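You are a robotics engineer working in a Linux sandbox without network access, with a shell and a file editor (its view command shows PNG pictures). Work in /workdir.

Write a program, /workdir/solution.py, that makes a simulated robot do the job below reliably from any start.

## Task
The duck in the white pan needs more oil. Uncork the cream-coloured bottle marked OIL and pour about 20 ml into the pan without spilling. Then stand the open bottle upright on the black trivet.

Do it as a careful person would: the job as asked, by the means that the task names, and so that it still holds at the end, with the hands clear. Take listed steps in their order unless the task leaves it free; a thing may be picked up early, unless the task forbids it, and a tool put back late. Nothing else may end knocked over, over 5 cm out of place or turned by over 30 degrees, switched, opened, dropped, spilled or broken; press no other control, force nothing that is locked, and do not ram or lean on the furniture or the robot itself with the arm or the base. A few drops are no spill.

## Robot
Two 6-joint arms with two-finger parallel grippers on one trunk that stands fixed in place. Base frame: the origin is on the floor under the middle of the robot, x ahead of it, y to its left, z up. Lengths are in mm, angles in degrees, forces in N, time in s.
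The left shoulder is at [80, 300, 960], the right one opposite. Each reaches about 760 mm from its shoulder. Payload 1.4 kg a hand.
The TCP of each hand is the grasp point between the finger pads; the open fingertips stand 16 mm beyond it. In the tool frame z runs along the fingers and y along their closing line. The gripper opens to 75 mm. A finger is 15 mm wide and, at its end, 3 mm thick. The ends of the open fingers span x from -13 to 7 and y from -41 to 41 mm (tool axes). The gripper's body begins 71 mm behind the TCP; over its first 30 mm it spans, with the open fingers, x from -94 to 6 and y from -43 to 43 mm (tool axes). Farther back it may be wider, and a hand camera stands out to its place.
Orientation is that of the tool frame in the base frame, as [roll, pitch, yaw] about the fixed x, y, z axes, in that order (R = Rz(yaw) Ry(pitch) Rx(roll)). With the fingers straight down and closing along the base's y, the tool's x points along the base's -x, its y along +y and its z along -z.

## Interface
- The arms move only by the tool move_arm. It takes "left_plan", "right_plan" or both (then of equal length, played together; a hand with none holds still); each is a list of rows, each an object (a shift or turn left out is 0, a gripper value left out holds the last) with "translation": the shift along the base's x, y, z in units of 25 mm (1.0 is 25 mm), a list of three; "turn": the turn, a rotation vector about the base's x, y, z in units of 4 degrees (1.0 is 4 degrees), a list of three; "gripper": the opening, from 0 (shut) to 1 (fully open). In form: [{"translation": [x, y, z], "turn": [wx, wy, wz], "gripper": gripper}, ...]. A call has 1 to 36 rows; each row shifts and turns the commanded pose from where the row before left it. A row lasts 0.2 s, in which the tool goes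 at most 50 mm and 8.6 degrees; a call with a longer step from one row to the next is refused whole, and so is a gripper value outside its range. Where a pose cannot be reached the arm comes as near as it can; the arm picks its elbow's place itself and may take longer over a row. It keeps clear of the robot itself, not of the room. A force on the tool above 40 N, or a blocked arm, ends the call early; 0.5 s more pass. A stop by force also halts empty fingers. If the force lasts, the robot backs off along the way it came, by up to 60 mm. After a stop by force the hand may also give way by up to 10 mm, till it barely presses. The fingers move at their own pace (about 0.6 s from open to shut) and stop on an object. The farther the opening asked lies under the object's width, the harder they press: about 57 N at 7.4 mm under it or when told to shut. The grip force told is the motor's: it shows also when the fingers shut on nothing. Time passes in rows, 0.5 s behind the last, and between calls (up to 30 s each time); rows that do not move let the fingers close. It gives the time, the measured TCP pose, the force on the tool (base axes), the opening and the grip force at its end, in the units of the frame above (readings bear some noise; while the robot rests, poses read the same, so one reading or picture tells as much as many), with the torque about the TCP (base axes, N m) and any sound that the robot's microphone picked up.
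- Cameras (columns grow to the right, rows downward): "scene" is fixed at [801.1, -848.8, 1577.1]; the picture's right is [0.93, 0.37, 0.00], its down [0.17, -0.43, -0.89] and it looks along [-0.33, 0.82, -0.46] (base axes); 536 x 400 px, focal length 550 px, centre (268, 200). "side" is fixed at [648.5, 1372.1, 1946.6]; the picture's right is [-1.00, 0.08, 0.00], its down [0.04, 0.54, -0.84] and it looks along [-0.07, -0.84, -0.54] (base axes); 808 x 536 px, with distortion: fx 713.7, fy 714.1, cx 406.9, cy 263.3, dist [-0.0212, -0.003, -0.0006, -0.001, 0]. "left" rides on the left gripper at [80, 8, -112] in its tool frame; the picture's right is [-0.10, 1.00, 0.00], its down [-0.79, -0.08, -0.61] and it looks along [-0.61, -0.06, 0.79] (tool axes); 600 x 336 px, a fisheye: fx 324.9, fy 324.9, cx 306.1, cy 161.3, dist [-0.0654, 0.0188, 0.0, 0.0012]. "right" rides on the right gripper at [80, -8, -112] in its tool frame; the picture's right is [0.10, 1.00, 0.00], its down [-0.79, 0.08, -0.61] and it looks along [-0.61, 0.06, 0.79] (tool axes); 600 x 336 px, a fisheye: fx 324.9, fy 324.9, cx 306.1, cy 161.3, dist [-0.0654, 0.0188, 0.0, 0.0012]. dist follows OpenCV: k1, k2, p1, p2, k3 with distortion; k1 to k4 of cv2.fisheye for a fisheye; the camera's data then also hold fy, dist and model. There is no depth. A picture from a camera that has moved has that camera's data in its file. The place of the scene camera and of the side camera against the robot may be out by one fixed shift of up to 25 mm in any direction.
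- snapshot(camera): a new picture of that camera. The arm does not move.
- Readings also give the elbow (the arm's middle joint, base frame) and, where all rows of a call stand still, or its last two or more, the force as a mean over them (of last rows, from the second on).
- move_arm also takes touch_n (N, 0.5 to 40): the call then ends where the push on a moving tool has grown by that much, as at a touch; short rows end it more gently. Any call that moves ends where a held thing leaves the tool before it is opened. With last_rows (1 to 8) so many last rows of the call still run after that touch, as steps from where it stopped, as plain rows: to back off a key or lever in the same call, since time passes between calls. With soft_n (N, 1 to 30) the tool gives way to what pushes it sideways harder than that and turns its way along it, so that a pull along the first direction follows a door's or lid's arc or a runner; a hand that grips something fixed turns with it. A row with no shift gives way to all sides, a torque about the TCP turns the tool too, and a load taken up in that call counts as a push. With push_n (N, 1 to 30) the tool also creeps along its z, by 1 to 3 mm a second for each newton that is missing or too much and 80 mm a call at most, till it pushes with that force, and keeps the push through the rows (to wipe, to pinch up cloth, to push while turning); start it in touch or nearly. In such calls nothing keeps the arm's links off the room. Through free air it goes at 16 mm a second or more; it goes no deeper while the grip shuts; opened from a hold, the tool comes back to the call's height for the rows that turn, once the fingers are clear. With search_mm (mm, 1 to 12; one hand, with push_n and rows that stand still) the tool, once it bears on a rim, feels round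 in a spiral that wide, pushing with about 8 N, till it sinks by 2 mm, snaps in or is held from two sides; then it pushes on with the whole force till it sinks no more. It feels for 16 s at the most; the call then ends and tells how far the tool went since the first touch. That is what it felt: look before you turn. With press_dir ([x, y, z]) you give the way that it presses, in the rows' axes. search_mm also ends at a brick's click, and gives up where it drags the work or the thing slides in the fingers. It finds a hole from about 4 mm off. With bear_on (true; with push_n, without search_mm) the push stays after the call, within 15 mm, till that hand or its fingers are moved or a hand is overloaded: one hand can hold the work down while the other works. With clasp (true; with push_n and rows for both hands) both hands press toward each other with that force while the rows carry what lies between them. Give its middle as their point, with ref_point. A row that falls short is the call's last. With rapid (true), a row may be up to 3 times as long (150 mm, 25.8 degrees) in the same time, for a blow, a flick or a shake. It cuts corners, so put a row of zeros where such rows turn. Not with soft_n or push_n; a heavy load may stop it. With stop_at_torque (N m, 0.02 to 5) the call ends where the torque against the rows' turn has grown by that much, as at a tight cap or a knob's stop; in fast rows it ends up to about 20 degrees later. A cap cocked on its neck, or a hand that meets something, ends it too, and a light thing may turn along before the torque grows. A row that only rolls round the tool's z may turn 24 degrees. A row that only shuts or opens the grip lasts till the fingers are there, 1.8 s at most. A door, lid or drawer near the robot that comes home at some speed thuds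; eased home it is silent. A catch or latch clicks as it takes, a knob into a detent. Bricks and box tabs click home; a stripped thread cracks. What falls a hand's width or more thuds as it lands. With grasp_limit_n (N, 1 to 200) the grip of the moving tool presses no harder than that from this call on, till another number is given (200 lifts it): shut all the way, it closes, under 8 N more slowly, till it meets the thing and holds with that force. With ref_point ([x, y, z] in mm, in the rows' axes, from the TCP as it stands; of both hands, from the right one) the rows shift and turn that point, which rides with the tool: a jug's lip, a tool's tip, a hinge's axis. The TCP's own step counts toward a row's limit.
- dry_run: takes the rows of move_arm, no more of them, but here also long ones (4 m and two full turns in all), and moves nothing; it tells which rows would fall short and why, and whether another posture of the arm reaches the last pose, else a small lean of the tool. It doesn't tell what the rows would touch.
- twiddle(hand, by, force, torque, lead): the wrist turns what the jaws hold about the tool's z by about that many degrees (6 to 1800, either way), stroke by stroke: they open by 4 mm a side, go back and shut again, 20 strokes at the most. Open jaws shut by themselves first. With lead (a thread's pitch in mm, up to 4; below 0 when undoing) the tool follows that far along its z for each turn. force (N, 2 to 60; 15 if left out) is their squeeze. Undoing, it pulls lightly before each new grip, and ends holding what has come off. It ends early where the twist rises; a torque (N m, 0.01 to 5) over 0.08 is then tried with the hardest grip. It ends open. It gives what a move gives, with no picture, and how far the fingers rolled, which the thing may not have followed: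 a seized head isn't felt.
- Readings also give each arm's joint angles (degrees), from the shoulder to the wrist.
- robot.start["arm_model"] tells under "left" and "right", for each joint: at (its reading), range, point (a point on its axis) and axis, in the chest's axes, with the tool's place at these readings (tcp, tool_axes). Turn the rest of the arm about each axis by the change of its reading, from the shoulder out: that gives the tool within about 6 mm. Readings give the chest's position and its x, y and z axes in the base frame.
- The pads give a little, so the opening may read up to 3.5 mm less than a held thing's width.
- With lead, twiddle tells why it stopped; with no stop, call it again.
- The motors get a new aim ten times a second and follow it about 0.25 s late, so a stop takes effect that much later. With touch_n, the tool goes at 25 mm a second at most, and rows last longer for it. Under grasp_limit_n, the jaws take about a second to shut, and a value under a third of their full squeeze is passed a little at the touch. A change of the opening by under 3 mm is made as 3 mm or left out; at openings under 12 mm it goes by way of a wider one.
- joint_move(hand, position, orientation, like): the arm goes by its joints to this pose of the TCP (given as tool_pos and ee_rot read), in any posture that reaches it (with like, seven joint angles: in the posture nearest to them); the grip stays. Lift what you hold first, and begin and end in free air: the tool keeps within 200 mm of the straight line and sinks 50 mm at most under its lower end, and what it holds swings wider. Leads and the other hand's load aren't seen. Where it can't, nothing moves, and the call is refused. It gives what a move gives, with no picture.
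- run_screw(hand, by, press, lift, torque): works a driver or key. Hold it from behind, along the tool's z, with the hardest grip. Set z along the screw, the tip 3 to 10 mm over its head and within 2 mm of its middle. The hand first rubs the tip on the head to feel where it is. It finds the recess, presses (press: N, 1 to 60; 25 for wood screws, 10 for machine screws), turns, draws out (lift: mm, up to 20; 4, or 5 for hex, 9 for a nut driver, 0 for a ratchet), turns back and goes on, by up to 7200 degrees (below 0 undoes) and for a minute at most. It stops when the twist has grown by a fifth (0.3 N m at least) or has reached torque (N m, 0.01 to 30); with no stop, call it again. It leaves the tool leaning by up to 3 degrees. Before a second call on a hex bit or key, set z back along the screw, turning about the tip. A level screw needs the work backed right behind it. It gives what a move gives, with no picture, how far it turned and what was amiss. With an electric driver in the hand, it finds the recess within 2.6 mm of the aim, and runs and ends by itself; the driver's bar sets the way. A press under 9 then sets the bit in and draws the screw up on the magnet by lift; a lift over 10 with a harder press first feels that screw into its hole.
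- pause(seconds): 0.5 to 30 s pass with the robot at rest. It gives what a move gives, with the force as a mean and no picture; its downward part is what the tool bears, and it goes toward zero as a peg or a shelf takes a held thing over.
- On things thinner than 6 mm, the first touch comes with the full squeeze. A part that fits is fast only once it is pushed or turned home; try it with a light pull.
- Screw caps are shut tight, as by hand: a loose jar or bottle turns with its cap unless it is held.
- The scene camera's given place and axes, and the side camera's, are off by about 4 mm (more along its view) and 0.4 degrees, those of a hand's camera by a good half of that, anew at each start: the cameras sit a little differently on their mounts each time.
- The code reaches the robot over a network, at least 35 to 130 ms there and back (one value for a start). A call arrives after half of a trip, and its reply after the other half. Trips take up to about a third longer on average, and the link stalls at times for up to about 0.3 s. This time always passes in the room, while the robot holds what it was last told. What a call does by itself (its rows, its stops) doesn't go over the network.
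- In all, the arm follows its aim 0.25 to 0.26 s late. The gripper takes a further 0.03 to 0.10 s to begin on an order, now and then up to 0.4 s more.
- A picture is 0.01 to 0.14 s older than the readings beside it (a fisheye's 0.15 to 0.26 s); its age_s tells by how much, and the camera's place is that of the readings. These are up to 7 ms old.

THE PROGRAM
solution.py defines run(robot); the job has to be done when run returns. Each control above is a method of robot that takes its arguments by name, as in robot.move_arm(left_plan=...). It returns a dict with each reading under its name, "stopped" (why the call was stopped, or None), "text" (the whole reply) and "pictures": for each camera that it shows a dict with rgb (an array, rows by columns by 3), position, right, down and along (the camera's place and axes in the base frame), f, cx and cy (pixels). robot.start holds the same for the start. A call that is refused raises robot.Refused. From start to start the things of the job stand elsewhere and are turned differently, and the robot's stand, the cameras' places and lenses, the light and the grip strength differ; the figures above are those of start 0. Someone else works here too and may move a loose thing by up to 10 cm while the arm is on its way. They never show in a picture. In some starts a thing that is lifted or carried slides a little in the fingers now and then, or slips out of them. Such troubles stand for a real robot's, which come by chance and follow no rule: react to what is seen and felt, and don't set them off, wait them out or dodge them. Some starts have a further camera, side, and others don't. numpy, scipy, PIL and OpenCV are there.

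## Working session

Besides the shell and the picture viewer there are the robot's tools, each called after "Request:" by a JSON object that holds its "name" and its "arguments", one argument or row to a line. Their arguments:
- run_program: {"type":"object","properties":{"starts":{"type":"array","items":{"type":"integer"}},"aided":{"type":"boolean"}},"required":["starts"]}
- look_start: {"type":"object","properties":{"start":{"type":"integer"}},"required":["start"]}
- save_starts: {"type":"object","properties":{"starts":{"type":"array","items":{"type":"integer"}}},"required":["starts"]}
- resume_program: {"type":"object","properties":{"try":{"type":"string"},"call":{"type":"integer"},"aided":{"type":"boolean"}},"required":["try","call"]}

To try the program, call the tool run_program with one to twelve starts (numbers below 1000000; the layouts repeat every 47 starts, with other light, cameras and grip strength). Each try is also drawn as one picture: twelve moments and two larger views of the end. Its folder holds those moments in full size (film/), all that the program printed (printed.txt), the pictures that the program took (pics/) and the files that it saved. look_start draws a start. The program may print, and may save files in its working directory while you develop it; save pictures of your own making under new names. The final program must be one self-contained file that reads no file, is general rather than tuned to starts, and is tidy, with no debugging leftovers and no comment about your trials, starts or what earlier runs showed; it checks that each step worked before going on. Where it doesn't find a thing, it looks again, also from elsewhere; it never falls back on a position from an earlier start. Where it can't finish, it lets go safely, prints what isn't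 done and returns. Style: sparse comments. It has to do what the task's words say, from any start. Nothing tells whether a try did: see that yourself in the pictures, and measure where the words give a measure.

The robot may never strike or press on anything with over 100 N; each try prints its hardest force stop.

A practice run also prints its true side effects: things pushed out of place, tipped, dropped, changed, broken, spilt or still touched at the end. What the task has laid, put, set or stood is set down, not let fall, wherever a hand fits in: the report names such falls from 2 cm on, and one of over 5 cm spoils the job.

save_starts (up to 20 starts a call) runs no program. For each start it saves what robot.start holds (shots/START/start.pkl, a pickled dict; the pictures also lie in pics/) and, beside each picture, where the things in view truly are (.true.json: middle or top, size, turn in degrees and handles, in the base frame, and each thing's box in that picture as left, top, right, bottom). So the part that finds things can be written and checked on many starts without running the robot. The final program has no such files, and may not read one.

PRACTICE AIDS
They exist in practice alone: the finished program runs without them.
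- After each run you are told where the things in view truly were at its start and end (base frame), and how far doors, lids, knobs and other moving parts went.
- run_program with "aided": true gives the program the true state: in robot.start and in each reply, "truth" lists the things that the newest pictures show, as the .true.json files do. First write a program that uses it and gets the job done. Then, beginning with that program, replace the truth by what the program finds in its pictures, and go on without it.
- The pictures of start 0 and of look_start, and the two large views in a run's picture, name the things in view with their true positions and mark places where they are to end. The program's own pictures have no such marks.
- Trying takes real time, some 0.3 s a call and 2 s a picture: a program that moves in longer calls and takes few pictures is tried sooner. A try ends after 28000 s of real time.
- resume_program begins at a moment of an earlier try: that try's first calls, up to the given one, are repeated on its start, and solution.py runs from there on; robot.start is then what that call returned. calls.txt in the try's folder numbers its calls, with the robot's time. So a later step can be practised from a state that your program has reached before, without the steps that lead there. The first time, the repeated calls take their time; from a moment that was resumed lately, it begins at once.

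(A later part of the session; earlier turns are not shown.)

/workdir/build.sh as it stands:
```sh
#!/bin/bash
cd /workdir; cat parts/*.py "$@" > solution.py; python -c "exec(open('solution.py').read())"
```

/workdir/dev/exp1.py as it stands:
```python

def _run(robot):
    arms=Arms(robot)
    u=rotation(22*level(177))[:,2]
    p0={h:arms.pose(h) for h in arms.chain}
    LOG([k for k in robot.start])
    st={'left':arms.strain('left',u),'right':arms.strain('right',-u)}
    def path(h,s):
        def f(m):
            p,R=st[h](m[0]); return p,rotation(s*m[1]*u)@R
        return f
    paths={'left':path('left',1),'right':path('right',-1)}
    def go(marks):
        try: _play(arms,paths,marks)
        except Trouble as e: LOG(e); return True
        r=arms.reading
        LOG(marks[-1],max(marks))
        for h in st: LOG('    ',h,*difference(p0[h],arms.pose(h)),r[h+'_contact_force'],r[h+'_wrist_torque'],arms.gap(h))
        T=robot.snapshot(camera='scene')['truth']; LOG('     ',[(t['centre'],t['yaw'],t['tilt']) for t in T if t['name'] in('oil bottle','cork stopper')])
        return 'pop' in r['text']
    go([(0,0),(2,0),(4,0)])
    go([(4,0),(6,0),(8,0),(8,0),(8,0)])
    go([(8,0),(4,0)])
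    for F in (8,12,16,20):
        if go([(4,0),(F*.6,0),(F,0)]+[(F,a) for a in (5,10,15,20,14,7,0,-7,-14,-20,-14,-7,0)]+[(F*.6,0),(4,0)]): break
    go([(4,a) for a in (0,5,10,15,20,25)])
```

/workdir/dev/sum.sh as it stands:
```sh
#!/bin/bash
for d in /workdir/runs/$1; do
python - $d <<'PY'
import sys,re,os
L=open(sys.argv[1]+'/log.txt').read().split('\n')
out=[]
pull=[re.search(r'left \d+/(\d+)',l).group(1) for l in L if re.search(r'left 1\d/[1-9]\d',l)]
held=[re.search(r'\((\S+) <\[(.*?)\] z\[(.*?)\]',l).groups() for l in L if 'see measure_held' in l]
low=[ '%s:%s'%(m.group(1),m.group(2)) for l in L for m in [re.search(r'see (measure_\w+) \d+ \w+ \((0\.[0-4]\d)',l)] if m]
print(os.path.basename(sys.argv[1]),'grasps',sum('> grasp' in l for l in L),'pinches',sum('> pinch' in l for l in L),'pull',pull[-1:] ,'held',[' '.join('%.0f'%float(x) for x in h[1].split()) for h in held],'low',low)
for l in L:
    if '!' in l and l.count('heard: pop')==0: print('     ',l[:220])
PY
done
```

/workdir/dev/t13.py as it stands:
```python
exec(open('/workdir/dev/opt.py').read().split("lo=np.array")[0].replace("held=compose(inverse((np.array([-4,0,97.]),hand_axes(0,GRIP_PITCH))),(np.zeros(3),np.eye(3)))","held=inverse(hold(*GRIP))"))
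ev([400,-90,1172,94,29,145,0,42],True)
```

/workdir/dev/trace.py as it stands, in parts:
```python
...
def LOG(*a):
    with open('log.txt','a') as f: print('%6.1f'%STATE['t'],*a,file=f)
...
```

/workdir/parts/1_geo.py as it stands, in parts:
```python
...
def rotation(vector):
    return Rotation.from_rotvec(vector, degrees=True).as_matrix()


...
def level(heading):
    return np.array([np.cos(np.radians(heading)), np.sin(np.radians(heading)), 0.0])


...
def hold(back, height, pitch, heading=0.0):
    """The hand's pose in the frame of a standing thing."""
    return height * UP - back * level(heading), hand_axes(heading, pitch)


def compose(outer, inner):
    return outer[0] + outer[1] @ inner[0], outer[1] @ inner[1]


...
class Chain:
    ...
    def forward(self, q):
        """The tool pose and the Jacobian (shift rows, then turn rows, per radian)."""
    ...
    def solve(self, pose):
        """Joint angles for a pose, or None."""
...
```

Request:
{"name": "run_program", "arguments": {
  "starts": [4,5,9,10,11,12]
}}

```text
start 4: the program ran to its end; ended at 71 s after 44 calls; force stops 1, the hardest at 40 N; side effects: oil is still touched; oil/cap is still touched; picture: runs/024_start4/film.png
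truly, at the start (base frame, mm): oil bottle middle [451.0, -75.0, 976.0], turned 77.0 degrees; shallow casserole pan middle [770.0, 40.0, 934.0], turned -90.0 degrees; trivet top [476.0, 121.0, 918.0], turned 66.0 degrees; trivet middle [476.0, 121.0, 909.0], turned 66.0 degrees; hob power key middle [624.0, 160.0, 905.0], slid to -0.0 (shut 0.0, open 2.0); minus key middle [624.0, 115.0, 905.0], slid to -0.0 (shut 0.0, open 2.0); cork stopper middle [451.0, -75.0, 1055.0], turned 77.0 degrees; plus key middle [624.0, 75.0, 905.0], slid to -0.0 (shut 0.0, open 2.0); duck piece middle [668.0, 104.0, 924.0], turned -90.0 degrees; duck piece middle [698.0, 143.0, 924.0], turned -90.0 degrees; slotted turner middle [758.0, 367.0, 916.0], turned -2.0 degrees; duck piece middle [691.0, 106.0, 920.0], turned -90.0 degrees
truly, at the end (base frame, mm): oil bottle middle [430.0, -116.0, 1129.0], turned -172.0 degrees; shallow casserole pan middle [770.0, 40.0, 934.0], turned -90.0 degrees; trivet top [476.0, 121.0, 918.0], turned 66.0 degrees; cork stopper middle [396.0, -95.0, 1197.0], turned -168.0 degrees; right zone key middle [624.0, -100.0, 905.0], slid to -0.0 (shut 0.0, open 2.0); middle zone key middle [624.0, -45.0, 905.0], slid to -0.0 (shut 0.0, open 2.0); trivet middle [476.0, 121.0, 909.0], turned 66.0 degrees; left zone key middle [624.0, 10.0, 905.0], slid to -0.0 (shut 0.0, open 2.0); duck piece middle [680.0, -40.0, 921.0], turned -90.0 degrees; duck piece middle [665.0, 14.0, 921.0], turned -90.0 degrees; duck piece middle [704.0, -58.0, 924.0], turned -90.0 degrees; plus key middle [624.0, 75.0, 905.0], slid to -0.0 (shut 0.0, open 2.0); duck piece middle [690.0, -4.0, 923.0], turned -90.0 degrees; duck piece middle [704.0, -20.0, 920.0], turned -90.0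 degrees; duck piece middle [720.0, -68.0, 921.0], turned -90.0 degrees; duck piece middle [685.0, 43.0, 919.0], turned -90.0 degrees
truly, parts that move: hob power key slides from 0 (shut) to 2 (open) mm: -0 at the start, -0 to -0 on the way, -0 at the end; minus key slides from 0 (shut) to 2 (open) mm: -0 at the start, -0 to -0 on the way, -0 at the end; plus key slides from 0 (shut) to 2 (open) mm: -0 at the start, -0 to -0 on the way, -0 at the end; right zone key slides from 0 (shut) to 2 (open) mm: -0 at the start, -0 to -0 on the way, -0 at the end; middle zone key slides from 0 (shut) to 2 (open) mm: -0 at the start, -0 to -0 on the way, -0 at the end; left zone key slides from 0 (shut) to 2 (open) mm: -0 at the start, -0 to -0 on the way, -0 at the end
Not done: a move was stopped: stopped in row 8 (left hand): the force on the tool passed its limit at 40 N (the readings are from after the stop); the commanded pose is now the measured one

start 5: the program ran to its end; ended at 99 s after 82 calls; force stops 0; side effects: none; picture: runs/024_start5/film.png
truly, at the start (base frame, mm): oil bottle middle [514.0, -132.0, 976.0], turned 63.0 degrees; shallow casserole pan middle [770.0, -60.0, 934.0], turned -90.0 degrees; trivet top [460.0, 27.0, 918.0], turned -108.0 degrees; trivet middle [460.0, 27.0, 909.0], turned -108.0 degrees; hob power key middle [624.0, 60.0, 905.0], slid to -0.0 (shut 0.0, open 2.0); cork stopper middle [514.0, -132.0, 1055.0], turned 63.0 degrees; top drawer unit drawer middle [640.0, 400.0, 777.0], slid to 0.0 (shut 0.0, open 635.0); slotted turner middle [758.0, 267.0, 916.0], turned -2.0 degrees; minus key middle [624.0, 15.0, 905.0], slid to -0.0 (shut 0.0, open 2.0); steel mixing bowl middle [715.0, 450.0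, 950.0], turned -90.0 degrees
truly, at the end (base frame, mm): oil bottle middle [474.0, 38.0, 994.0], turned 43.0 degrees; shallow casserole pan middle [770.0, -60.0, 934.0], turned -90.0 degrees; trivet top [460.0, 27.0, 918.0], turned -108.0 degrees; trivet middle [460.0, 27.0, 909.0], turned -108.0 degrees; cork stopper middle [509.0, 248.0, 913.0], turned 176.0 degrees; plus key middle [624.0, -25.0, 905.0], slid to -0.0 (shut 0.0, open 2.0); left zone key middle [624.0, -90.0, 905.0], slid to -0.0 (shut 0.0, open 2.0); minus key middle [624.0, 15.0, 905.0], slid to -0.0 (shut 0.0, open 2.0); hob power key middle [624.0, 60.0, 905.0], slid to -0.0 (shut 0.0, open 2.0); middle zone key middle [624.0, -145.0, 905.0], slid to -0.0 (shut 0.0, open 2.0); duck piece middle [665.0, -86.0, 921.0], turned -90.0 degrees; duck piece middle [668.0, 4.0, 924.0], turned -90.0 degrees; duck piece middle [685.0, -57.0, 919.0], turned -90.0 degrees; right zone key middle [624.0, -200.0, 905.0], slid to -0.0 (shut 0.0, open 2.0); duck piece middle [691.0, 6.0, 920.0], turned -90.0 degrees; duck piece middle [680.0, -140.0, 921.0], turned -90.0 degrees
truly, parts that move: hob power key slides from 0 (shut) to 2 (open) mm: -0 at the start, -0 to -0 on the way, -0 at the end; top drawer unit drawer slides from 0 (shut) to 635 (open) mm: 0 at the start, 0 to 0 on the way, 0 at the end; minus key slides from 0 (shut) to 2 (open) mm: -0 at the start, -0 to -0 on the way, -0 at the end; right zone key slides from 0 (shut) to 2 (open) mm: -0 at the start, -0 to -0 on the way, -0 at the end; middle zone key slides from 0 (shut) to 2 (open) mm: -0 at the start, -0 to -0 on the way, -0 at the end; left zone key slides from 0 (shut) to 2 (open) mm: -0 at the start, -0 to -0 on the way, -0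 at the end; plus key slides from 0 (shut) to 2 (open) mm: -0 at the start, -0 to -0 on the way, -0 at the end

start 9: the program ran to its end; ended at 116 s after 83 calls; force stops 0; side effects: none; picture: runs/024_start9/film.png
truly, at the start (base frame, mm): oil bottle middle [518.0, -304.0, 976.0], turned 63.0 degrees; shallow casserole pan middle [820.0, -210.0, 934.0], turned -90.0 degrees; trivet top [471.0, 93.0, 918.0], turned -118.0 degrees; trivet middle [471.0, 93.0, 909.0], turned -118.0 degrees; cork stopper middle [518.0, -304.0, 1055.0], turned 63.0 degrees; middle zone key middle [674.0, -295.0, 905.0], slid to -0.0 (shut 0.0, open 2.0); right zone key middle [674.0, -350.0, 905.0], slid to -0.0 (shut 0.0, open 2.0); left zone key middle [674.0, -240.0, 905.0], slid to -0.0 (shut 0.0, open 2.0); plus key middle [674.0, -175.0, 905.0], slid to -0.0 (shut 0.0, open 2.0); top drawer unit drawer middle [690.0, 250.0, 777.0], slid to 0.0 (shut 0.0, open 635.0); minus key middle [674.0, -135.0, 905.0], slid to -0.0 (shut 0.0, open 2.0); duck piece middle [715.0, -236.0, 921.0], turned -90.0 degrees; top pan drawer unit pan drawer middle [689.0, -450.0, 776.0], slid to 0.0 (shut 0.0, open 635.0); duck piece middle [730.0, -290.0, 921.0], turned -90.0 degrees; hob power key middle [674.0, -90.0, 905.0], slid to -0.0 (shut 0.0, open 2.0); duck piece middle [735.0, -207.0, 919.0], turned -90.0 degrees
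truly, at the end (base frame, mm): oil bottle middle [472.0, 93.0, 994.0], turned 134.0 degrees; shallow casserole pan middle [820.0, -210.0, 934.0], turned -90.0 degrees; trivet top [471.0, 93.0, 918.0], turned -118.0 degrees; trivet middle [471.0, 93.0, 909.0], turned -118.0 degrees; cork stopper middle [492.0, 296.0, 913.0], turned -88.0 degrees; hob power key middle [674.0, -90.0, 905.0], slid to -0.0 (shut 0.0, open 2.0); minus key middle [674.0, -135.0, 905.0], slid to -0.0 (shut 0.0, open 2.0); plus key middle [674.0, -175.0, 905.0], slid to -0.0 (shut 0.0, open 2.0); duck piece middle [718.0, -146.0, 924.0], turned -90.0 degrees; duck piece middle [748.0, -107.0, 924.0], turned -90.0 degrees; duck piece middle [741.0, -144.0, 920.0], turned -90.0 degrees; slotted turner middle [808.0, 117.0, 916.0], turned -2.0 degrees; duck piece middle [756.0, -134.0, 920.0], turned -90.0 degrees; duck piece middle [779.0, -98.0, 925.0], turned -90.0 degrees
truly, parts that move: middle zone key slides from 0 (shut) to 2 (open) mm: -0 at the start, -0 to -0 on the way, -0 at the end; right zone key slides from 0 (shut) to 2 (open) mm: -0 at the start, -0 to -0 on the way, -0 at the end; left zone key slides from 0 (shut) to 2 (open) mm: -0 at the start, -0 to -0 on the way, -0 at the end; plus key slides from 0 (shut) to 2 (open) mm: -0 at the start, -0 to -0 on the way, -0 at the end; top drawer unit drawer slides from 0 (shut) to 635 (open) mm: 0 at the start, 0 to 0 on the way, 0 at the end; minus key slides from 0 (shut) to 2 (open) mm: -0 at the start, -0 to -0 on the way, -0 at the end; top pan drawer unit pan drawer slides from 0 (shut) to 635 (open) mm: 0 at the start, 0 to 0 on the way, 0 at the end; hob power key slides from 0 (shut) to 2 (open) mm: -0 at the start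, -0 to -0 on the way, -0 at the end

start 10: the program ran to its end; ended at 49 s after 39 calls; force stops 0; side effects: oil is still touched; picture: runs/024_start10/film.png
truly, at the start (base frame, mm): oil bottle middle [514.0, -119.0, 976.0], turned 45.0 degrees; shallow casserole pan middle [770.0, -60.0, 934.0], turned -90.0 degrees; trivet top [430.0, 80.0, 918.0], turned -90.0 degrees; trivet middle [430.0, 80.0, 909.0], turned -90.0 degrees; hob power key middle [624.0, 60.0, 905.0], slid to -0.0 (shut 0.0, open 2.0); cork stopper middle [514.0, -119.0, 1055.0], turned 45.0 degrees; top drawer unit drawer middle [640.0, 400.0, 777.0], slid to 0.0 (shut 0.0, open 635.0); slotted turner middle [758.0, 267.0, 916.0], turned -2.0 degrees; steel mixing bowl middle [715.0, 450.0, 950.0], turned -90.0 degrees; minus key middle [624.0, 15.0, 905.0], slid to -0.0 (shut 0.0, open 2.0)
truly, at the end (base frame, mm): oil bottle middle [440.0, -146.0, 1064.0], turned 90.0 degrees; shallow casserole pan middle [770.0, -60.0, 934.0], turned -90.0 degrees; trivet top [430.0, 80.0, 918.0], turned -90.0 degrees; cork stopper middle [419.0, -114.0, 1133.0], turned 89.0 degrees; middle zone key middle [624.0, -145.0, 905.0], slid to -0.0 (shut 0.0, open 2.0); left zone key middle [624.0, -90.0, 905.0], slid to -0.0 (shut 0.0, open 2.0); right zone key middle [624.0, -200.0, 905.0], slid to -0.0 (shut 0.0, open 2.0); trivet middle [430.0, 80.0, 909.0], turned -90.0 degrees; plus key middle [624.0, -25.0, 905.0], slid to -0.0 (shut 0.0, open 2.0); duck piece middle [665.0, -86.0, 921.0], turned -90.0 degrees; duck piece middle [680.0, -140.0, 921.0], turned -90.0 degrees; minus key middle [624.0, 15.0, 905.0], slid to -0.0 (shut 0.0, open 2.0); duck piece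 middle [690.0, -104.0, 923.0], turned -90.0 degrees; duck piece middle [685.0, -57.0, 919.0], turned -90.0 degrees; duck piece middle [704.0, -158.0, 924.0], turned -90.0 degrees; duck piece middle [668.0, 4.0, 924.0], turned -90.0 degrees
truly, parts that move: hob power key slides from 0 (shut) to 2 (open) mm: -0 at the start, -0 to -0 on the way, -0 at the end; top drawer unit drawer slides from 0 (shut) to 635 (open) mm: 0 at the start, 0 to 0 on the way, 0 at the end; minus key slides from 0 (shut) to 2 (open) mm: -0 at the start, -0 to -0 on the way, -0 at the end; right zone key slides from 0 (shut) to 2 (open) mm: -0 at the start, -0 to -0 on the way, -0 at the end; middle zone key slides from 0 (shut) to 2 (open) mm: -0 at the start, -0 to -0 on the way, -0 at the end; left zone key slides from 0 (shut) to 2 (open) mm: -0 at the start, -0 to -0 on the way, -0 at the end; plus key slides from 0 (shut) to 2 (open) mm: -0 at the start, -0 to -0 on the way, -0 at the end
Not done: a move was stopped: stopped in row 5 (left hand): the held thing left the tool; the commanded pose is now the measured one

start 11: the program ran to its end; ended at 19 s after 18 calls; force stops 0; side effects: none; picture: runs/024_start11/film.png
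truly, at the start (base frame, mm): oil bottle middle [402.0, -116.0, 976.0], turned -17.0 degrees; shallow casserole pan middle [770.0, -160.0, 934.0], turned -90.0 degrees; trivet top [435.0, 53.0, 918.0], turned 162.0 degrees; trivet middle [435.0, 53.0, 909.0], turned 162.0 degrees; cork stopper middle [402.0, -116.0, 1055.0], turned -17.0 degrees; steel mixing bowl middle [715.0, 350.0, 950.0], turned -90.0 degrees; top drawer unit drawer middle [640.0, 300.0, 777.0], slid to 0.0 (shut 0.0, open 635.0); right zone key middle [624.0, -300.0, 905.0], slid to -0.0 (shut 0.0, open 2.0)
truly, at the end (base frame, mm): oil bottle middle [400.0, -120.0, 976.0], turned -16.0 degrees; shallow casserole pan middle [770.0, -160.0, 934.0], turned -90.0 degrees; trivet top [435.0, 53.0, 918.0], turned 162.0 degrees; cork stopper middle [399.0, -121.0, 1056.0], turned -16.0 degrees; trivet middle [435.0, 53.0, 909.0], turned 162.0 degrees; plus key middle [624.0, -125.0, 905.0], slid to -0.0 (shut 0.0, open 2.0); minus key middle [624.0, -85.0, 905.0], slid to -0.0 (shut 0.0, open 2.0); hob power key middle [624.0, -40.0, 905.0], slid to -0.0 (shut 0.0, open 2.0); left zone key middle [624.0, -190.0, 905.0], slid to -0.0 (shut 0.0, open 2.0); duck piece middle [668.0, -96.0, 924.0], turned -90.0 degrees; middle zone key middle [624.0, -245.0, 905.0], slid to -0.0 (shut 0.0, open 2.0); duck piece middle [665.0, -186.0, 921.0], turned -90.0 degrees; duck piece middle [685.0, -157.0, 919.0], turned -90.0 degrees; duck piece middle [691.0, -94.0, 920.0], turned -90.0 degrees; right zone key middle [624.0, -300.0, 905.0], slid to -0.0 (shut 0.0, open 2.0); duck piece middle [698.0, -57.0, 924.0], turned -90.0 degrees
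truly, parts that move: top drawer unit drawer slides from 0 (shut) to 635 (open) mm: 0 at the start, 0 to 0 on the way, 0 at the end; right zone key slides from 0 (shut) to 2 (open) mm: -0 at the start, -0 to -0 on the way, -0 at the end; left zone key slides from 0 (shut) to 2 (open) mm: -0 at the start, -0 to -0 on the way, -0 at the end; plus key slides from 0 (shut) to 2 (open) mm: -0 at the start, -0 to -0 on the way, -0 at the end; middle zone key slides from 0 (shut) to 2 (open) mm: -0 at the start, -0 to -0 on the way, -0 at the end; minus key slides from 0 (shut) to 2 (open) mm: -0 at the start, -0 to -0 on the way, -0 at the end; hob power key slides from 0 (shut) to 2 (open) mm: -0 at the start, -0 to -0 on the way, -0 at the end
Not done: a move was stopped: stopped in row 6 (right hand): the held thing left the tool; the commanded pose is now the measured one

start 12: the program ran to its end; ended at 119 s after 90 calls; force stops 0; side effects: none; picture: runs/024_start12/film.png
truly, at the start (base frame, mm): oil bottle middle [441.0, -158.0, 976.0], turned -95.0 degrees; shallow casserole pan middle [770.0, -60.0, 934.0], turned -90.0 degrees; trivet top [456.0, 154.0, 918.0], turned 66.0 degrees; trivet middle [456.0, 154.0, 909.0], turned 66.0 degrees; cork stopper middle [441.0, -158.0, 1055.0], turned -95.0 degrees; hob power key middle [624.0, 60.0, 905.0], slid to -0.0 (shut 0.0, open 2.0); top drawer unit drawer middle [640.0, 400.0, 777.0], slid to 0.0 (shut 0.0, open 635.0); slotted turner middle [758.0, 267.0, 916.0], turned -2.0 degrees; steel mixing bowl middle [715.0, 450.0, 950.0], turned -90.0 degrees; minus key middle [624.0, 15.0, 905.0], slid to -0.0 (shut 0.0, open 2.0)
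truly, at the end (base frame, mm): oil bottle middle [462.0, 148.0, 994.0], turned -39.0 degrees; shallow casserole pan middle [770.0, -60.0, 934.0], turned -90.0 degrees; trivet top [456.0, 154.0, 918.0], turned 66.0 degrees; trivet middle [456.0, 154.0, 909.0], turned 66.0 degrees; hob power key middle [624.0, 60.0, 905.0], slid to -0.0 (shut 0.0, open 2.0); minus key middle [624.0, 15.0, 905.0], slid to -0.0 (shut 0.0, open 2.0); cork stopper middle [531.0, 362.0, 913.0], turned 96.0 degrees; plus key middle [624.0, -25.0, 905.0], slid to -0.0 (shut 0.0, open 2.0); duck piece middle [668.0, 4.0, 924.0], turned -90.0 degrees; left zone key middle [624.0, -90.0, 905.0], slid to -0.0 (shut 0.0, open 2.0); duck piece middle [691.0, 6.0, 920.0], turned -90.0 degrees; duck piece middle [698.0, 43.0, 924.0], turned -90.0 degrees; duck piece middle [665.0, -86.0, 921.0], turned -90.0 degrees; duck piece middle [685.0, -57.0, 919.0], turned -90.0 degrees; duck piece middle [706.0, 16.0, 920.0], turned -90.0 degrees; duck piece middle [729.0, 52.0, 925.0], turned -90.0 degrees
truly, parts that move: hob power key slides from 0 (shut) to 2 (open) mm: -0 at the start, -0 to -0 on the way, -0 at the end; top drawer unit drawer slides from 0 (shut) to 635 (open) mm: 0 at the start, 0 to 0 on the way, 0 at the end; minus key slides from 0 (shut) to 2 (open) mm: -0 at the start, -0 to -0 on the way, -0 at the end; right zone key slides from 0 (shut) to 2 (open) mm: -0 at the start, -0 to -0 on the way, -0 at the end; middle zone key slides from 0 (shut) to 2 (open) mm: -0 at the start, -0 to -0 on the way, -0 at the end; left zone key slides from 0 (shut) to 2 (open) mm: -0 at the start, -0 to -0 on the way, -0 at the end; plus key slides from 0 (shut) to 2 (open) mm: -0 at the start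, -0 to -0 on the way, -0 at the end
```

```bash
cd /workdir && dev/sum.sh '02[34]*'; for s in 4 10; do echo == $s; sed -n '/> pinch/,$p' runs/024_start$s/log.txt | cut -c1-140 | tail -30; done; tail -12 runs/024_start11/log.txt | cut -c1-170
```

```text
023_start4 grasps 1 pinches 3 pull [] held ['109 -1 13', '110 -1 13', '110 -0 14', '110 -0 14'] low ['measure_corked:0.41', 'measure_held:0.45', 'measure_corked:0.41', 'measure_corked:0.30', 'measure_corked:0.49', 'measure_corked:0.31', 'measure_corked:0.30']
023_start5 grasps 1 pinches 3 pull [] held ['95 -2 23', '94 -2 21', '95 -3 22', '95 -2 21'] low ['measure_corked:0.35', 'measure_corked:0.41', 'measure_corked:0.34', 'measure_corked:0.47', 'measure_corked:0.36', 'measure_corked:0.28', 'measure_corked:0.43', 'measure_corked:0.34']
023_start7 grasps 1 pinches 1 pull ['24'] held ['94 -0 23', '93 0 23', '93 -0 23'] low ['measure_corked:0.48', 'measure_outline:0.46']
023_start8 grasps 1 pinches 2 pull ['20'] held ['94 -2 21', '86 -2 20', '94 -2 21', '95 0 20'] low ['measure_corked:0.32', 'measure_corked:0.35', 'measure_corked:0.40', 'measure_outline:0.42']
024_start10 grasps 1 pinches 1 pull ['10'] held ['96 1 25', '90 0 24'] low ['measure_close:0.48', 'measure_close:0.46', 'measure_held:0.46']
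        48.8    ! stopped in row 5 (left hand): the held thing left the tool; the commanded pose is now the measured one ['stopped in row 5 (left hand): the held thing left the tool; the commanded pose is now the measured one'
024_start11 grasps 1 pinches 0 pull [] held ['96 3 20'] low []
        18.6    ! stopped in row 6 (right hand): the held thing left the tool; the commanded pose is now the measured one ['stopped in row 6 (right hand): the held thing left the tool; the commanded pose is now the measured on
024_start12 grasps 1 pinches 1 pull ['24'] held ['88 1 36', '93 2 23', '96 2 24'] low ['measure_held:0.45', 'measure_open:0.43']
024_start4 grasps 1 pinches 1 pull ['28'] held ['97 -2 23', '86 -1 21'] low []
        70.5    ! stopped in row 8 (left hand): the force on the tool passed its limit at 40 N (the readings are from after the stop); the commanded pose is now the measured one ['stopped in row 8 (left hand): the force on the
024_start5 grasps 1 pinches 1 pull ['16'] held ['96 -2 23', '95 -3 22', '96 -2 20'] low ['measure_open:0.49']
024_start9 grasps 1 pinches 1 pull ['22'] held ['94 1 25', '81 1 21', '95 -0 24'] low ['measure_open:0.48']
== 4
  39.6   see measure_close 9 left (0.620 <[ 455.1 -148.1 1024.1] z[-19.   19.1] h8>) 
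  39.6 < home_in <[ 455.1 -148.1 1024.1] z[-19.   19.1] h8>
  41.3      left 4/1 [ 400.1  -85.4 1173. ] head -76 pitch 18.4 gap 75.1 F [-3.4, 2.5, -4.6] q [ 40.  12.  75.  26.  57. -32.]
  41.3 > grip left 0
  42.7 < grip 24.800
  42.7 < pinch True
  42.7 > pull
  43.7      left 2/4 [ 398.5  -85.1 1178.8] head -76 pitch 18.7 gap 24.8 F [0.3, 0.3, -5.0] q [ 40.  12.  73.  28.  56. -32.]
  43.7      right 2/4 [ 424.3 -115.3 1122.5] head 86 pitch 27.1 gap 48.4 F [-1.0, 0.0, 0.3] q [ 10.  11.  74.  70.  30. -87.]
  46.2      left 10/10 [ 399.1  -84.7 1178.4] head -76 pitch 19.0 gap 24.8 F [4.5, -1.6, 0.1] q [ 41.  12.  72.  28.  57. -32.]
  46.2      right 10/10 [ 425.2 -115.6 1122.6] head 85 pitch 27.6 gap 48.4 F [-3.6, 1.5, -1.2] q [ 10.  11.  74.  70.  31. -87.]
  48.9      left 10/12 [ 400.   -84.4 1178.3] head -76 pitch 18.8 gap 24.8 F [-1.9, 1.3, -5.3] q [ 40.  12.  73.  28.  57. -32.]
  48.9      right 10/12 [ 424.9 -116.4 1122.5] head 85 pitch 27.7 gap 48.4 F [0.5, -0.4, 2.4] q [ 10.  11.  74.  70.  31. -87.]
  51.5      left 10/14 [ 399.6  -85.1 1175.5] head -76 pitch 19.2 gap 24.8 F [0.5, -0.4, -3.2] q [ 41.  12.  73.  28.  57. -32.]
  51.5      right 10/14 [ 425.3 -115.9 1119.6] head 86 pitch 27.9 gap 48.4 F [4.4, -0.7, 3.8] q [ 10.  11.  74.  70.  31. -88.]
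  54.2      left 10/16 [ 401.1  -84.3 1174.6] head -76 pitch 19.7 gap 24.8 F [6.3, -4.6, 4.8] q [ 40.  13.  72.  29.  57. -32.]
  54.2      right 10/16 [ 426.4 -115.8 1118.2] head 85 pitch 27.7 gap 48.4 F [3.7, -1.8, 2.7] q [ 10.  11.  75.  69.  31. -87.]
  57.0      left 10/18 [ 402.2  -86.3 1173.5] head -76 pitch 19.2 gap 24.7 F [8.1, -5.1, 4.9] q [ 40.  13.  73.  28.  57. -32.]
  57.0      right 10/18 [ 428.5 -117.3 1117.1] head 85 pitch 28.1 gap 48.4 F [-2.1, -0.1, -2.0] q [ 10.  11.  75.  69.  31. -88.]
  59.6      left 10/20 [ 403.1  -86.  1173.1] head -76 pitch 19.8 gap 24.7 F [6.9, -5.8, 3.9] q [ 40.  14.  71.  29.  56. -32.]
  59.6      right 10/20 [ 428.5 -117.8 1116.8] head 85 pitch 28.2 gap 48.4 F [-4.8, 1.0, -6.4] q [ 10.  11.  74.  70.  31. -88.]
  62.5      left 10/22 [ 399.3  -85.5 1172.8] head -76 pitch 19.2 gap 24.7 F [0.0, -0.8, -5.6] q [ 40.  12.  73.  28.  56. -32.]
  62.5      right 10/22 [ 426.4 -117.5 1116.6] head 85 pitch 28.2 gap 48.4 F [2.5, -0.4, 1.7] q [ 10.  11.  75.  70.  31. -89.]
  65.5      left 12/24 [ 401.1  -88.  1172. ] head -76 pitch 19.7 gap 24.7 F [7.6, -5.4, 3.5] q [ 41.  13.  72.  28.  57. -32.]
  65.5      right 12/24 [ 428.3 -120.  1115.3] head 85 pitch 28.7 gap 48.4 F [-3.1, 0.8, -3.7] q [  9.  11.  75.  70.  32. -89.]
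  68.5      left 12/26 [ 402.9  -87.1 1173. ] head -76 pitch 19.2 gap 24.8 F [8.7, -5.6, 4.0] q [ 40.  13.  72.  28.  56. -31.]
  68.5      right 12/26 [ 430.2 -118.  1115.9] head 84 pitch 28.7 gap 48.4 F [6.2, -3.0, 3.5] q [ 10.  11.  75.  69.  32. -88.]
  70.5    ! stopped in row 8 (left hand): the force on the tool passed its limit at 40 N (the readings are from after the stop); the command
  70.5      left 14/28 [ 393.3  -81.6 1210.8] head -76 pitch 18.9 gap 24.8 F [1.9, -1.0, -1.3] q [ 41.  14.  62.  36.  57. -32.]
  70.5      right 14/28 [ 421.7 -112.4 1154. ] head 85 pitch 26.4 gap 48.4 F [-1.6, 0.1, 2.3] q [ 10.  12.  66.  74.  30. -87.]
== 10
  31.5 > pinch
  31.5 > grip left 75
  32.9 < grip 75.000
  37.5      left 20/1 [ 389.2   65.  1159.8] head -73 pitch 24.7 gap 75.0 F [2.7, -0.3, 1.9] q [ 22.  -5.  89.  42.  46. -49.]
  37.5 > home_in left <[ 461.9 -131.8 1036.1] z[-21.9  13.4] h91>   12
  39.3      left 6/1 [ 386.6   -3.  1176.1] head -73 pitch 23.3 gap 75.0 F [-3.8, 2.0, -3.6] q [ 33.   1.  82.  37.  54. -43.]
  40.3      left 2/1 [ 392.1   -6.3 1174.8] head -73 pitch 23.6 gap 75.0 F [-2.2, 2.4, -3.6] q [ 33.   2.  81.  37.  54. -42.]
  40.3   see measure_corked 9 left (0.768 <[ 460.2 -145.8 1033.2] z[-20.3  17. ] h89>) 
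  40.3 < home_in <[ 460.2 -145.8 1033.2] z[-20.3  17. ] h89>
  40.3 > home_in left <[ 460.2 -145.8 1033.2] z[-20.3  17. ] h89>   5
  42.3      left 5/1 [ 399.3  -64.1 1176.9] head -76 pitch 21.4 gap 75.0 F [-2.9, 2.4, -3.7] q [ 39.  10.  73.  33.  56. -36.]
  42.3   see measure_close 10 left (0.731 <[ 461.5 -145.8 1031.9] z[-20.1  17.1] h89>) 
  42.3 < home_in <[ 461.5 -145.8 1031.9] z[-20.1  17.1] h89>
  44.0      left 4/1 [ 402.5  -88.6 1183.7] head -76 pitch 20.4 gap 75.0 F [-4.1, 5.0, -5.1] q [ 41.  15.  67.  33.  58. -35.]
  45.0      left 2/1 [ 402.4  -89.4 1181.6] head -76 pitch 20.8 gap 75.0 F [-1.3, 1.3, -1.3] q [ 41.  15.  67.  33.  58. -35.]
  45.0 > grip left 0
  46.4 < grip 24.600
  46.4 < pinch True
  46.4 > pull
  47.4      left 2/4 [ 401.4  -89.9 1184.3] head -76 pitch 20.8 gap 24.6 F [-4.4, 5.6, -7.4] q [ 41.  15.  66.  34.  58. -35.]
  47.4      right 2/4 [ 424.1 -115.2 1119.2] head 86 pitch 27.5 gap 42.6 F [1.3, 0.1, 0.4] q [ 10.  11.  74.  69.  31. -86.]
  48.8    ! stopped in row 5 (left hand): the held thing left the tool; the commanded pose is now the measured one ['stopped in row 5 (left 
  48.8      left 10/10 [ 390.9  -91.3 1258.3] head -77 pitch 10.6 gap 0.0 F [0.0, 1.3, -0.1] q [ 41.  13.  61.  29.  55. -35.]
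  48.8      right 10/10 [ 432.6 -136.2 1092.8] head 83 pitch 35.1 gap 42.6 F [2.4, 1.4, -0.3] q [  9.  12.  74.  71.  38. -86.]
  13.4   see measure_close 4 right (0.672 <[ 401.3 -115.1  898.7] z[-0.5  0.9] h-17>) 
  14.6      right 2/1 [ 395.9 -113.1  997.9] head -17 pitch 9.2 gap 75.0 F [-0.3, -0.5, 0.8] q [ 52.  -1. 135. -19. 157.  22.]
  14.6   see measure_close 5 right (0.653 <[ 400.5 -113.7  899.3] z[-0.4  0.8] h-17>) 
  14.6 < home_in <[ 400.5 -113.7  899.3] z[-0.4  0.8] h-17>
  14.6 > grip right 0
  16.1 < grip 42.600
  16.1 > check_hold
  16.1   see measure_held 6 right (0.586 <[96.5  3.1 19.9] z[-56.5  -0.4] h177>) 
  16.1 < check_hold None
  17.1      right 1/3 [ 395.6 -113.3  998.4] head -18 pitch 8.9 gap 42.6 F [1.4, -1.2, -1.7] q [ 52.  -1. 135. -19. 158.  22.]
  18.6    ! stopped in row 6 (right hand): the held thing left the tool; the commanded pose is now the measured one ['stopped in row 6 (right hand): the held thing left t
  18.6      right 6/1 [ 397.4 -112.6 1085.4] head -18 pitch 8.2 gap 0.0 F [1.3, 1.7, 0.6] q [ 52.  -8. 121.  -0. 158.  22.]
```

```bash
cd /workdir && grep -n " 42.7 s" runs/024_start4/calls.txt; sed -i 's/u=rotation(22\*level(177))\[:,2\]/u=rotation(28*level(230))[:,2]/' dev/exp1.py && ./build.sh dev/trace.py dev/exp1.py
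```

```text
33:33 42.7 s move_arm
```

Request:
{"name": "resume_program", "arguments": {
  "try": "024_start4",
  "call": 33,
  "aided": true
}}

```text
start 4: the program crashed; ended at 52 s after 11 calls; force stops 0; side effects: oil is still touched; oil/cap is still touched; picture: runs/025_start4/film.png
truly, at the start (base frame, mm): oil bottle middle [451.0, -75.0, 976.0], turned 77.0 degrees; shallow casserole pan middle [770.0, 40.0, 934.0], turned -90.0 degrees; trivet top [476.0, 121.0, 918.0], turned 66.0 degrees; trivet middle [476.0, 121.0, 909.0], turned 66.0 degrees; hob power key middle [624.0, 160.0, 905.0], slid to -0.0 (shut 0.0, open 2.0); minus key middle [624.0, 115.0, 905.0], slid to -0.0 (shut 0.0, open 2.0); cork stopper middle [451.0, -75.0, 1055.0], turned 77.0 degrees; plus key middle [624.0, 75.0, 905.0], slid to -0.0 (shut 0.0, open 2.0); duck piece middle [668.0, 104.0, 924.0], turned -90.0 degrees; duck piece middle [698.0, 143.0, 924.0], turned -90.0 degrees; slotted turner middle [758.0, 367.0, 916.0], turned -2.0 degrees; duck piece middle [691.0, 106.0, 920.0], turned -90.0 degrees
truly, at the end (base frame, mm): oil bottle middle [436.0, -123.0, 1095.0], turned -167.0 degrees; shallow casserole pan middle [770.0, 40.0, 934.0], turned -90.0 degrees; trivet top [476.0, 121.0, 918.0], turned 66.0 degrees; cork stopper middle [406.0, -102.0, 1165.0], turned -177.0 degrees; right zone key middle [624.0, -100.0, 905.0], slid to -0.0 (shut 0.0, open 2.0); middle zone key middle [624.0, -45.0, 905.0], slid to -0.0 (shut 0.0, open 2.0); left zone key middle [624.0, 10.0, 905.0], slid to -0.0 (shut 0.0, open 2.0); trivet middle [476.0, 121.0, 909.0], turned 66.0 degrees; duck piece middle [680.0, -40.0, 921.0], turned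 -90.0 degrees; duck piece middle [665.0, 14.0, 921.0], turned -90.0 degrees; duck piece middle [704.0, -58.0, 924.0], turned -90.0 degrees; duck piece middle [690.0, -4.0, 923.0], turned -90.0 degrees; plus key middle [624.0, 75.0, 905.0], slid to -0.0 (shut 0.0, open 2.0); duck piece middle [704.0, -20.0, 920.0], turned -90.0 degrees; duck piece middle [720.0, -68.0, 921.0], turned -90.0 degrees; duck piece middle [685.0, 43.0, 919.0], turned -90.0 degrees
truly, parts that move: hob power key slides from 0 (shut) to 2 (open) mm: -0 at the start, -0 to -0 on the way, -0 at the end; minus key slides from 0 (shut) to 2 (open) mm: -0 at the start, -0 to -0 on the way, -0 at the end; plus key slides from 0 (shut) to 2 (open) mm: -0 at the start, -0 to -0 on the way, -0 at the end; right zone key slides from 0 (shut) to 2 (open) mm: -0 at the start, -0 to -0 on the way, -0 at the end; middle zone key slides from 0 (shut) to 2 (open) mm: -0 at the start, -0 to -0 on the way, -0 at the end; left zone key slides from 0 (shut) to 2 (open) mm: -0 at the start, -0 to -0 on the way, -0 at the end
Traceback (most recent call last):
  File "solution.py", line 854, in run
    try: _run(Spy(robot))
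         ~~~~^^^^^^^^^^^^
  File "solution.py", line 880, in _run
    if go([(4,0),(F*.6,0),(F,0)]+[(F,a) for a in (5,10,15,20,14,7,0,-7,-14,-20,-14,-7,0)]+[(F*.6,0),(4,0)]): break
       ~~^^^^^^^^^^^^^^^^^^^^^^^^^^^^^^^^^^^^^^^^^^^^^^^^^^^^^^^^^^^^^^^^^^^^^^^^^^^^^^^^^^^^^^^^^^^^^^^^^^
  File "solution.py", line 869, in go
    try: _play(arms,paths,marks)
         ~~~~~^^^^^^^^^^^^^^^^^^
  File "solution.py", line 485, in play
    self.reading = self.robot.move_arm(**{key: rows[first:first + 36] for key, rows in plans.items()})
                   ~~~~~~~~~~~~~~~~~~~^^^^^^^^^^^^^^^^^^^^^^^^^^^^^^^^^^^^^^^^^^^^^^^^^^^^^^^^^^^^^^^^
  File "solution.py", line 815, in f
    x=getattr(s.r,k)(**kw); STATE['t']=x.get('t',STATE['t']); STATE['last']=x
Refused: row 2 steps farther than a row can; nothing moved
```

```bash
cd /workdir && cut -c1-260 runs/025_start4/log.txt
```

```text
   0.0 ['stopped', 'text', 't', 'left_tool_pos', 'left_ee_rot', 'left_contact_force', 'left_mean force', 'left_wrist_torque', 'left_finger_gap', 'left_grasp_force', 'left_joint angles', 'left_elbow', 'right_tool_pos', 'right_ee_rot', 'right_contact_force', 'ri
  43.7 (4, 0) (4, 0)
  43.7      left [-0.6  0.1  1.4] [-0.1  0.   0.1] [3.3, -1.2, 0.1] [0.03, -0.03, -0.03] 24.8
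  43.7      right [ 1.  -1.7 -0.9] [-0.3 -0.2 -0.2] [2.4, -0.6, 3.0] [0.18, 0.23, -0.03] 48.4
  43.7       [([432.0, -120.0, 1091.0], -172.0, 28), ([402.0, -97.0, 1161.0], -172.0, 28)]
  45.1 (8, 0) (8, 0)
  45.1      left [-0.6  0.5  2.7] [-0.3 -0.1  0. ] [1.1, -0.2, -7.0] [-0.03, -0.09, 0.0] 24.8
  45.1      right [ 1.7 -3.5 -2.2] [-0.8 -0.  -0.6] [-0.7, 1.0, 4.6] [0.11, 0.07, 0.03] 48.4
  45.1       [([432.0, -120.0, 1091.0], -172.0, 28), ([402.0, -97.0, 1161.0], -172.0, 28)]
  46.0 (4, 0) (8, 0)
  46.0      left [-0.6  0.6  1.4] [-0.2 -0.1  0.1] [2.1, -1.4, -1.4] [-0.07, -0.06, -0.09] 24.8
  46.0      right [ 0.4 -1.2 -1.2] [-0.5  0.1 -0.1] [-3.0, -0.9, -1.4] [0.15, 0.07, 0.09] 48.4
  46.0       [([432.0, -121.0, 1091.0], -172.0, 28), ([402.0, -97.0, 1161.0], -172.0, 29)]
  48.9    ! None ['right hand out of reach, approached as far as the arm can: row 11 (row 11: joint 4 at its end (1 is at the shoulder); short by 1.0 mm and 6.0 degrees)']
  48.9 (4, 0) (8, 20)
  48.9      left [-0.6  2.3  6.2] [  4.   -2.3 -11.4] [-7.6, 2.6, -16.3] [0.15, -0.09, 0.24] 24.8
  48.9      right [ 1.5 -4.5  1. ] [-3.9  0.7  5.1] [-7.6, 4.1, 1.5] [-0.05, 0.09, -0.12] 48.4
  48.9       [([432.0, -122.0, 1095.0], -165.0, 30), ([401.0, -98.0, 1164.0], -174.0, 30)]
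  51.5    ! None ['right hand out of reach, approached as far as the arm can: row 10 (row 10: joint 4 at its end (1 is at the shoulder); short by 1.0 mm and 6.0 degrees)']
  51.5 (4, 0) (12, 20)
  51.5      left [ 5.5  1.2 12.5] [  5.8  -2.3 -17.1] [-9.6, 4.6, -26.4] [0.26, -0.16, 0.31] 24.8
  51.5      right [ 6.3 -7.6 -0.4] [-4.1  1.2  4.1] [-6.2, 4.6, 11.4] [0.06, 0.29, -0.12] 48.4
  51.5       [([436.0, -124.0, 1095.0], -167.0, 28), ([406.0, -102.0, 1165.0], -177.0, 28)]
```

```bash
cd /workdir && head -1 runs/025_start4/log.txt | cut -c200-700; python - <<'EOF'
s=open('dev/exp1.py').read()
s=s.replace("path('right',-1)","path('right',0)")
i=s.index("    go([(4,0),(6,0)")
s=s[:i]+'''    for F in (10,14,18,22):
        up=[(f,0) for f in np.linspace(4,F,6)]
        if go(up+[(F,a) for a in (6,12,18,24,18,12,6,0,-6,-12,-18,-24,-18,-12,-6)]+up[::-1]): break
'''
s=s.replace("    LOG([k for k in robot.start])\n","")
open('dev/exp1.py','w').write(s)
EOF
./build.sh dev/trace.py dev/exp1.py
```

```text
 'right_tool_pos', 'right_ee_rot', 'right_contact_force', 'right_mean force', 'right_wrist_torque', 'right_finger_gap', 'right_grasp_force', 'right_joint angles', 'right_elbow', "left joints allow a turn about the tool's z of", 'chest position', 'chest axes', 'truth', 'pictures', 'arm_model']
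```

Request:
{"name": "resume_program", "arguments": {
  "try": "024_start4",
  "call": 33,
  "aided": true
}}

```text
start 4: the program ran to its end; ended at 59 s after 7 calls; force stops 0; side effects: oil is still touched; picture: runs/026_start4/film.png
truly, at the start (base frame, mm): oil bottle middle [451.0, -75.0, 976.0], turned 77.0 degrees; shallow casserole pan middle [770.0, 40.0, 934.0], turned -90.0 degrees; trivet top [476.0, 121.0, 918.0], turned 66.0 degrees; trivet middle [476.0, 121.0, 909.0], turned 66.0 degrees; hob power key middle [624.0, 160.0, 905.0], slid to -0.0 (shut 0.0, open 2.0); minus key middle [624.0, 115.0, 905.0], slid to -0.0 (shut 0.0, open 2.0); cork stopper middle [451.0, -75.0, 1055.0], turned 77.0 degrees; plus key middle [624.0, 75.0, 905.0], slid to -0.0 (shut 0.0, open 2.0); duck piece middle [668.0, 104.0, 924.0], turned -90.0 degrees; duck piece middle [698.0, 143.0, 924.0], turned -90.0 degrees; slotted turner middle [758.0, 367.0, 916.0], turned -2.0 degrees; duck piece middle [691.0, 106.0, 920.0], turned -90.0 degrees
truly, at the end (base frame, mm): oil bottle middle [442.0, -174.0, 1021.0], turned -174.0 degrees; shallow casserole pan middle [770.0, 40.0, 934.0], turned -90.0 degrees; trivet top [476.0, 121.0, 918.0], turned 66.0 degrees; cork stopper middle [423.0, -135.0, 1087.0], turned -164.0 degrees; right zone key middle [624.0, -100.0, 905.0], slid to -0.0 (shut 0.0, open 2.0); middle zone key middle [624.0, -45.0, 905.0], slid to -0.0 (shut 0.0, open 2.0); left zone key middle [624.0, 10.0, 905.0], slid to -0.0 (shut 0.0, open 2.0); duck piece middle [680.0, -40.0, 921.0], turned -90.0 degrees; duck piece middle [704.0, -58.0, 924.0], turned -90.0 degrees; duck piece middle [665.0, 14.0, 921.0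], turned -90.0 degrees; trivet middle [476.0, 121.0, 909.0], turned 66.0 degrees; duck piece middle [720.0, -68.0, 921.0], turned -90.0 degrees; duck piece middle [690.0, -4.0, 923.0], turned -90.0 degrees; duck piece middle [704.0, -20.0, 920.0], turned -90.0 degrees; plus key middle [624.0, 75.0, 905.0], slid to -0.0 (shut 0.0, open 2.0); top pan drawer unit pan drawer middle [639.0, -200.0, 776.0], slid to 0.0 (shut 0.0, open 635.0)
truly, parts that move: hob power key slides from 0 (shut) to 2 (open) mm: -0 at the start, -0 to -0 on the way, -0 at the end; minus key slides from 0 (shut) to 2 (open) mm: -0 at the start, -0 to -0 on the way, -0 at the end; plus key slides from 0 (shut) to 2 (open) mm: -0 at the start, -0 to -0 on the way, -0 at the end; right zone key slides from 0 (shut) to 2 (open) mm: -0 at the start, -0 to -0 on the way, -0 at the end; middle zone key slides from 0 (shut) to 2 (open) mm: -0 at the start, -0 to -0 on the way, -0 at the end; left zone key slides from 0 (shut) to 2 (open) mm: -0 at the start, -0 to -0 on the way, -0 at the end; top pan drawer unit pan drawer slides from 0 (shut) to 635 (open) mm: 0 at the start, 0 to 0 on the way, 0 at the end
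```

```bash
cd /workdir && cut -c1-260 runs/026_start4/log.txt
```

```text
  43.7 (4, 0) (4, 0)
  43.7      left [-0.2 -0.2  1.2] [-0.1  0.1 -0.1] [-0.6, 1.0, -2.7] [-0.06, -0.14, 0.0] 24.8
  43.7      right [ 1.3 -2.5 -1.1] [-0.3 -0.1 -0.3] [0.6, 0.6, -0.5] [0.16, 0.19, -0.01] 48.4
  43.7       [([432.0, -121.0, 1091.0], -172.0, 28), ([403.0, -97.0, 1161.0], -172.0, 28)]
  49.5 (np.float64(4.0), 0) (10, 24)
  49.5      left [ 0.8  0.6 -0.2] [0.2 1.  0.1] [3.7, -1.5, -0.6] [0.06, 0.21, -0.13] 24.7
  49.5      right [ 4.3 -4.4 -3.1] [-1.7 -1.9 -0.4] [-2.4, -0.9, -1.5] [0.18, -0.18, 0.17] 48.4
  49.5       [([437.0, -125.0, 1090.0], -172.0, 31), ([405.0, -100.0, 1158.0], -166.0, 31)]
  55.6 (np.float64(4.0), 0) (14, 24)
  55.6      left [-0.2  1.3  1.1] [-0.2  0.9  0.3] [-2.8, 4.2, -7.7] [-0.05, 0.22, -0.1] 24.7
  55.6      right [ 4.8 -7.7 -4.4] [-2.4 -2.1 -0.7] [4.3, -1.9, 3.0] [0.02, -0.18, 0.12] 48.4
  55.6       [([438.0, -129.0, 1088.0], -172.0, 31), ([406.0, -103.0, 1156.0], -164.0, 31)]
  58.7    ! stopped in row 9 (left hand): the held thing left the tool; the commanded pose is now the measured one ['stopped in row 9 (left hand): the held thing left the tool; the commanded pose is now the measured one']
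  58.7 a move was stopped: stopped in row 9 (left hand): the held thing left the tool; the commanded pose is now the measured one
```

```bash
cd /workdir && grep -B3 '> pull' runs/024_start5/log.txt | cut -c1-100; sed -n '/> pull/,/< pull/p' runs/024_start5/log.txt | cut -c1-130| tail -4; t=$(grep '> pull' runs/024_start5/log.txt | awk '{print $1}'); grep " $t s" runs/024_start5/calls.txt
python - <<'EOF'
s=open('dev/exp1.py').read()
s=s.replace("return p,rotation(s*m[1]*u)@R","return p,rotation(s*m[1]*AX[0])@R")
s=s.replace("    def path(h,s):","    AX=[u]\n    def path(h,s):")
i=s.index("    for F in (10,14")
s=s[:i]+'''    R=p0['left'][1]; side=R[:,1]; fwd=np.cross(side,u)
    for F in (10,13):
      for name,ax,amp in (('twist',u,24),('rock side',fwd,16),('rock fwd',side,16)):
        AX[0]=ax; LOG(name)
        up=[(f,0) for f in np.linspace(4,F,4)]
        if go(up+[(F,a*amp/4) for a in (1,2,3,4,3,2,1,0,-1,-2,-3,-4,-3,-2,-1)]+up[::-1]): return
'''
open('dev/exp1.py','w').write(s)
EOF
./build.sh dev/trace.py dev/exp1.py; cat >> dev/t13.py <<'EOF'
Tl=rotation(29*level(235)); u=Tl[:,2]; S=np.array([400,-90,1172.])
qr=R.solve(compose((S,Tl),hold(6,98-161,10,94))); ql=L.solve(compose((S,Tl),hold(7,9,42,-86)))
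for ch,q,s in ((R,qr,-1),(L,ql,1)): print(q,10*np.degrees(ch.forward(q)[1][:3].T@(s*u)/1000/ch.STIFFNESS))
EOF
python dev/t13.py
```

```text
  43.2 > grip left 0
  44.6 < grip 24.800
  44.6 < pinch True
  44.6 > pull
  55.8    ! None ['heard: pop']
  55.8      left 10/16 [ 400.6  -70.9 1199.1] head -72 pitch 15.8 gap 24.8 F [0.5, -1.3, 2.4] q [ 41.   7.  77.  24.  60. -37.]
  55.8      right 10/16 [ 431.8 -125.6 1106.4] head 84 pitch 31.0 gap 42.8 F [2.1, -0.1, -0.7] q [  9.  12.  74.  70.  34. -86.]
  55.8 < pull True
39 44.6 s move_arm
[ 400  -90 1172   94   29  145    0   42] fric 3.7 3.2 margin 19 low 922 after 42 [ 10.   10.9  75.5  67.9  30.1 -85.9] [ 42.   11.   72.8  30.3  61.1 -36.1]
[  9.8  11.   75.   68.7  30.  -86.4] [-1.3  2.7  1.8  0.5  8.9 -0. ]
[ 42.   11.   72.8  30.3  61.1 -36.1] [ 0.4 -3.8 -2.6 -6.4 -3.2 -0. ]
```

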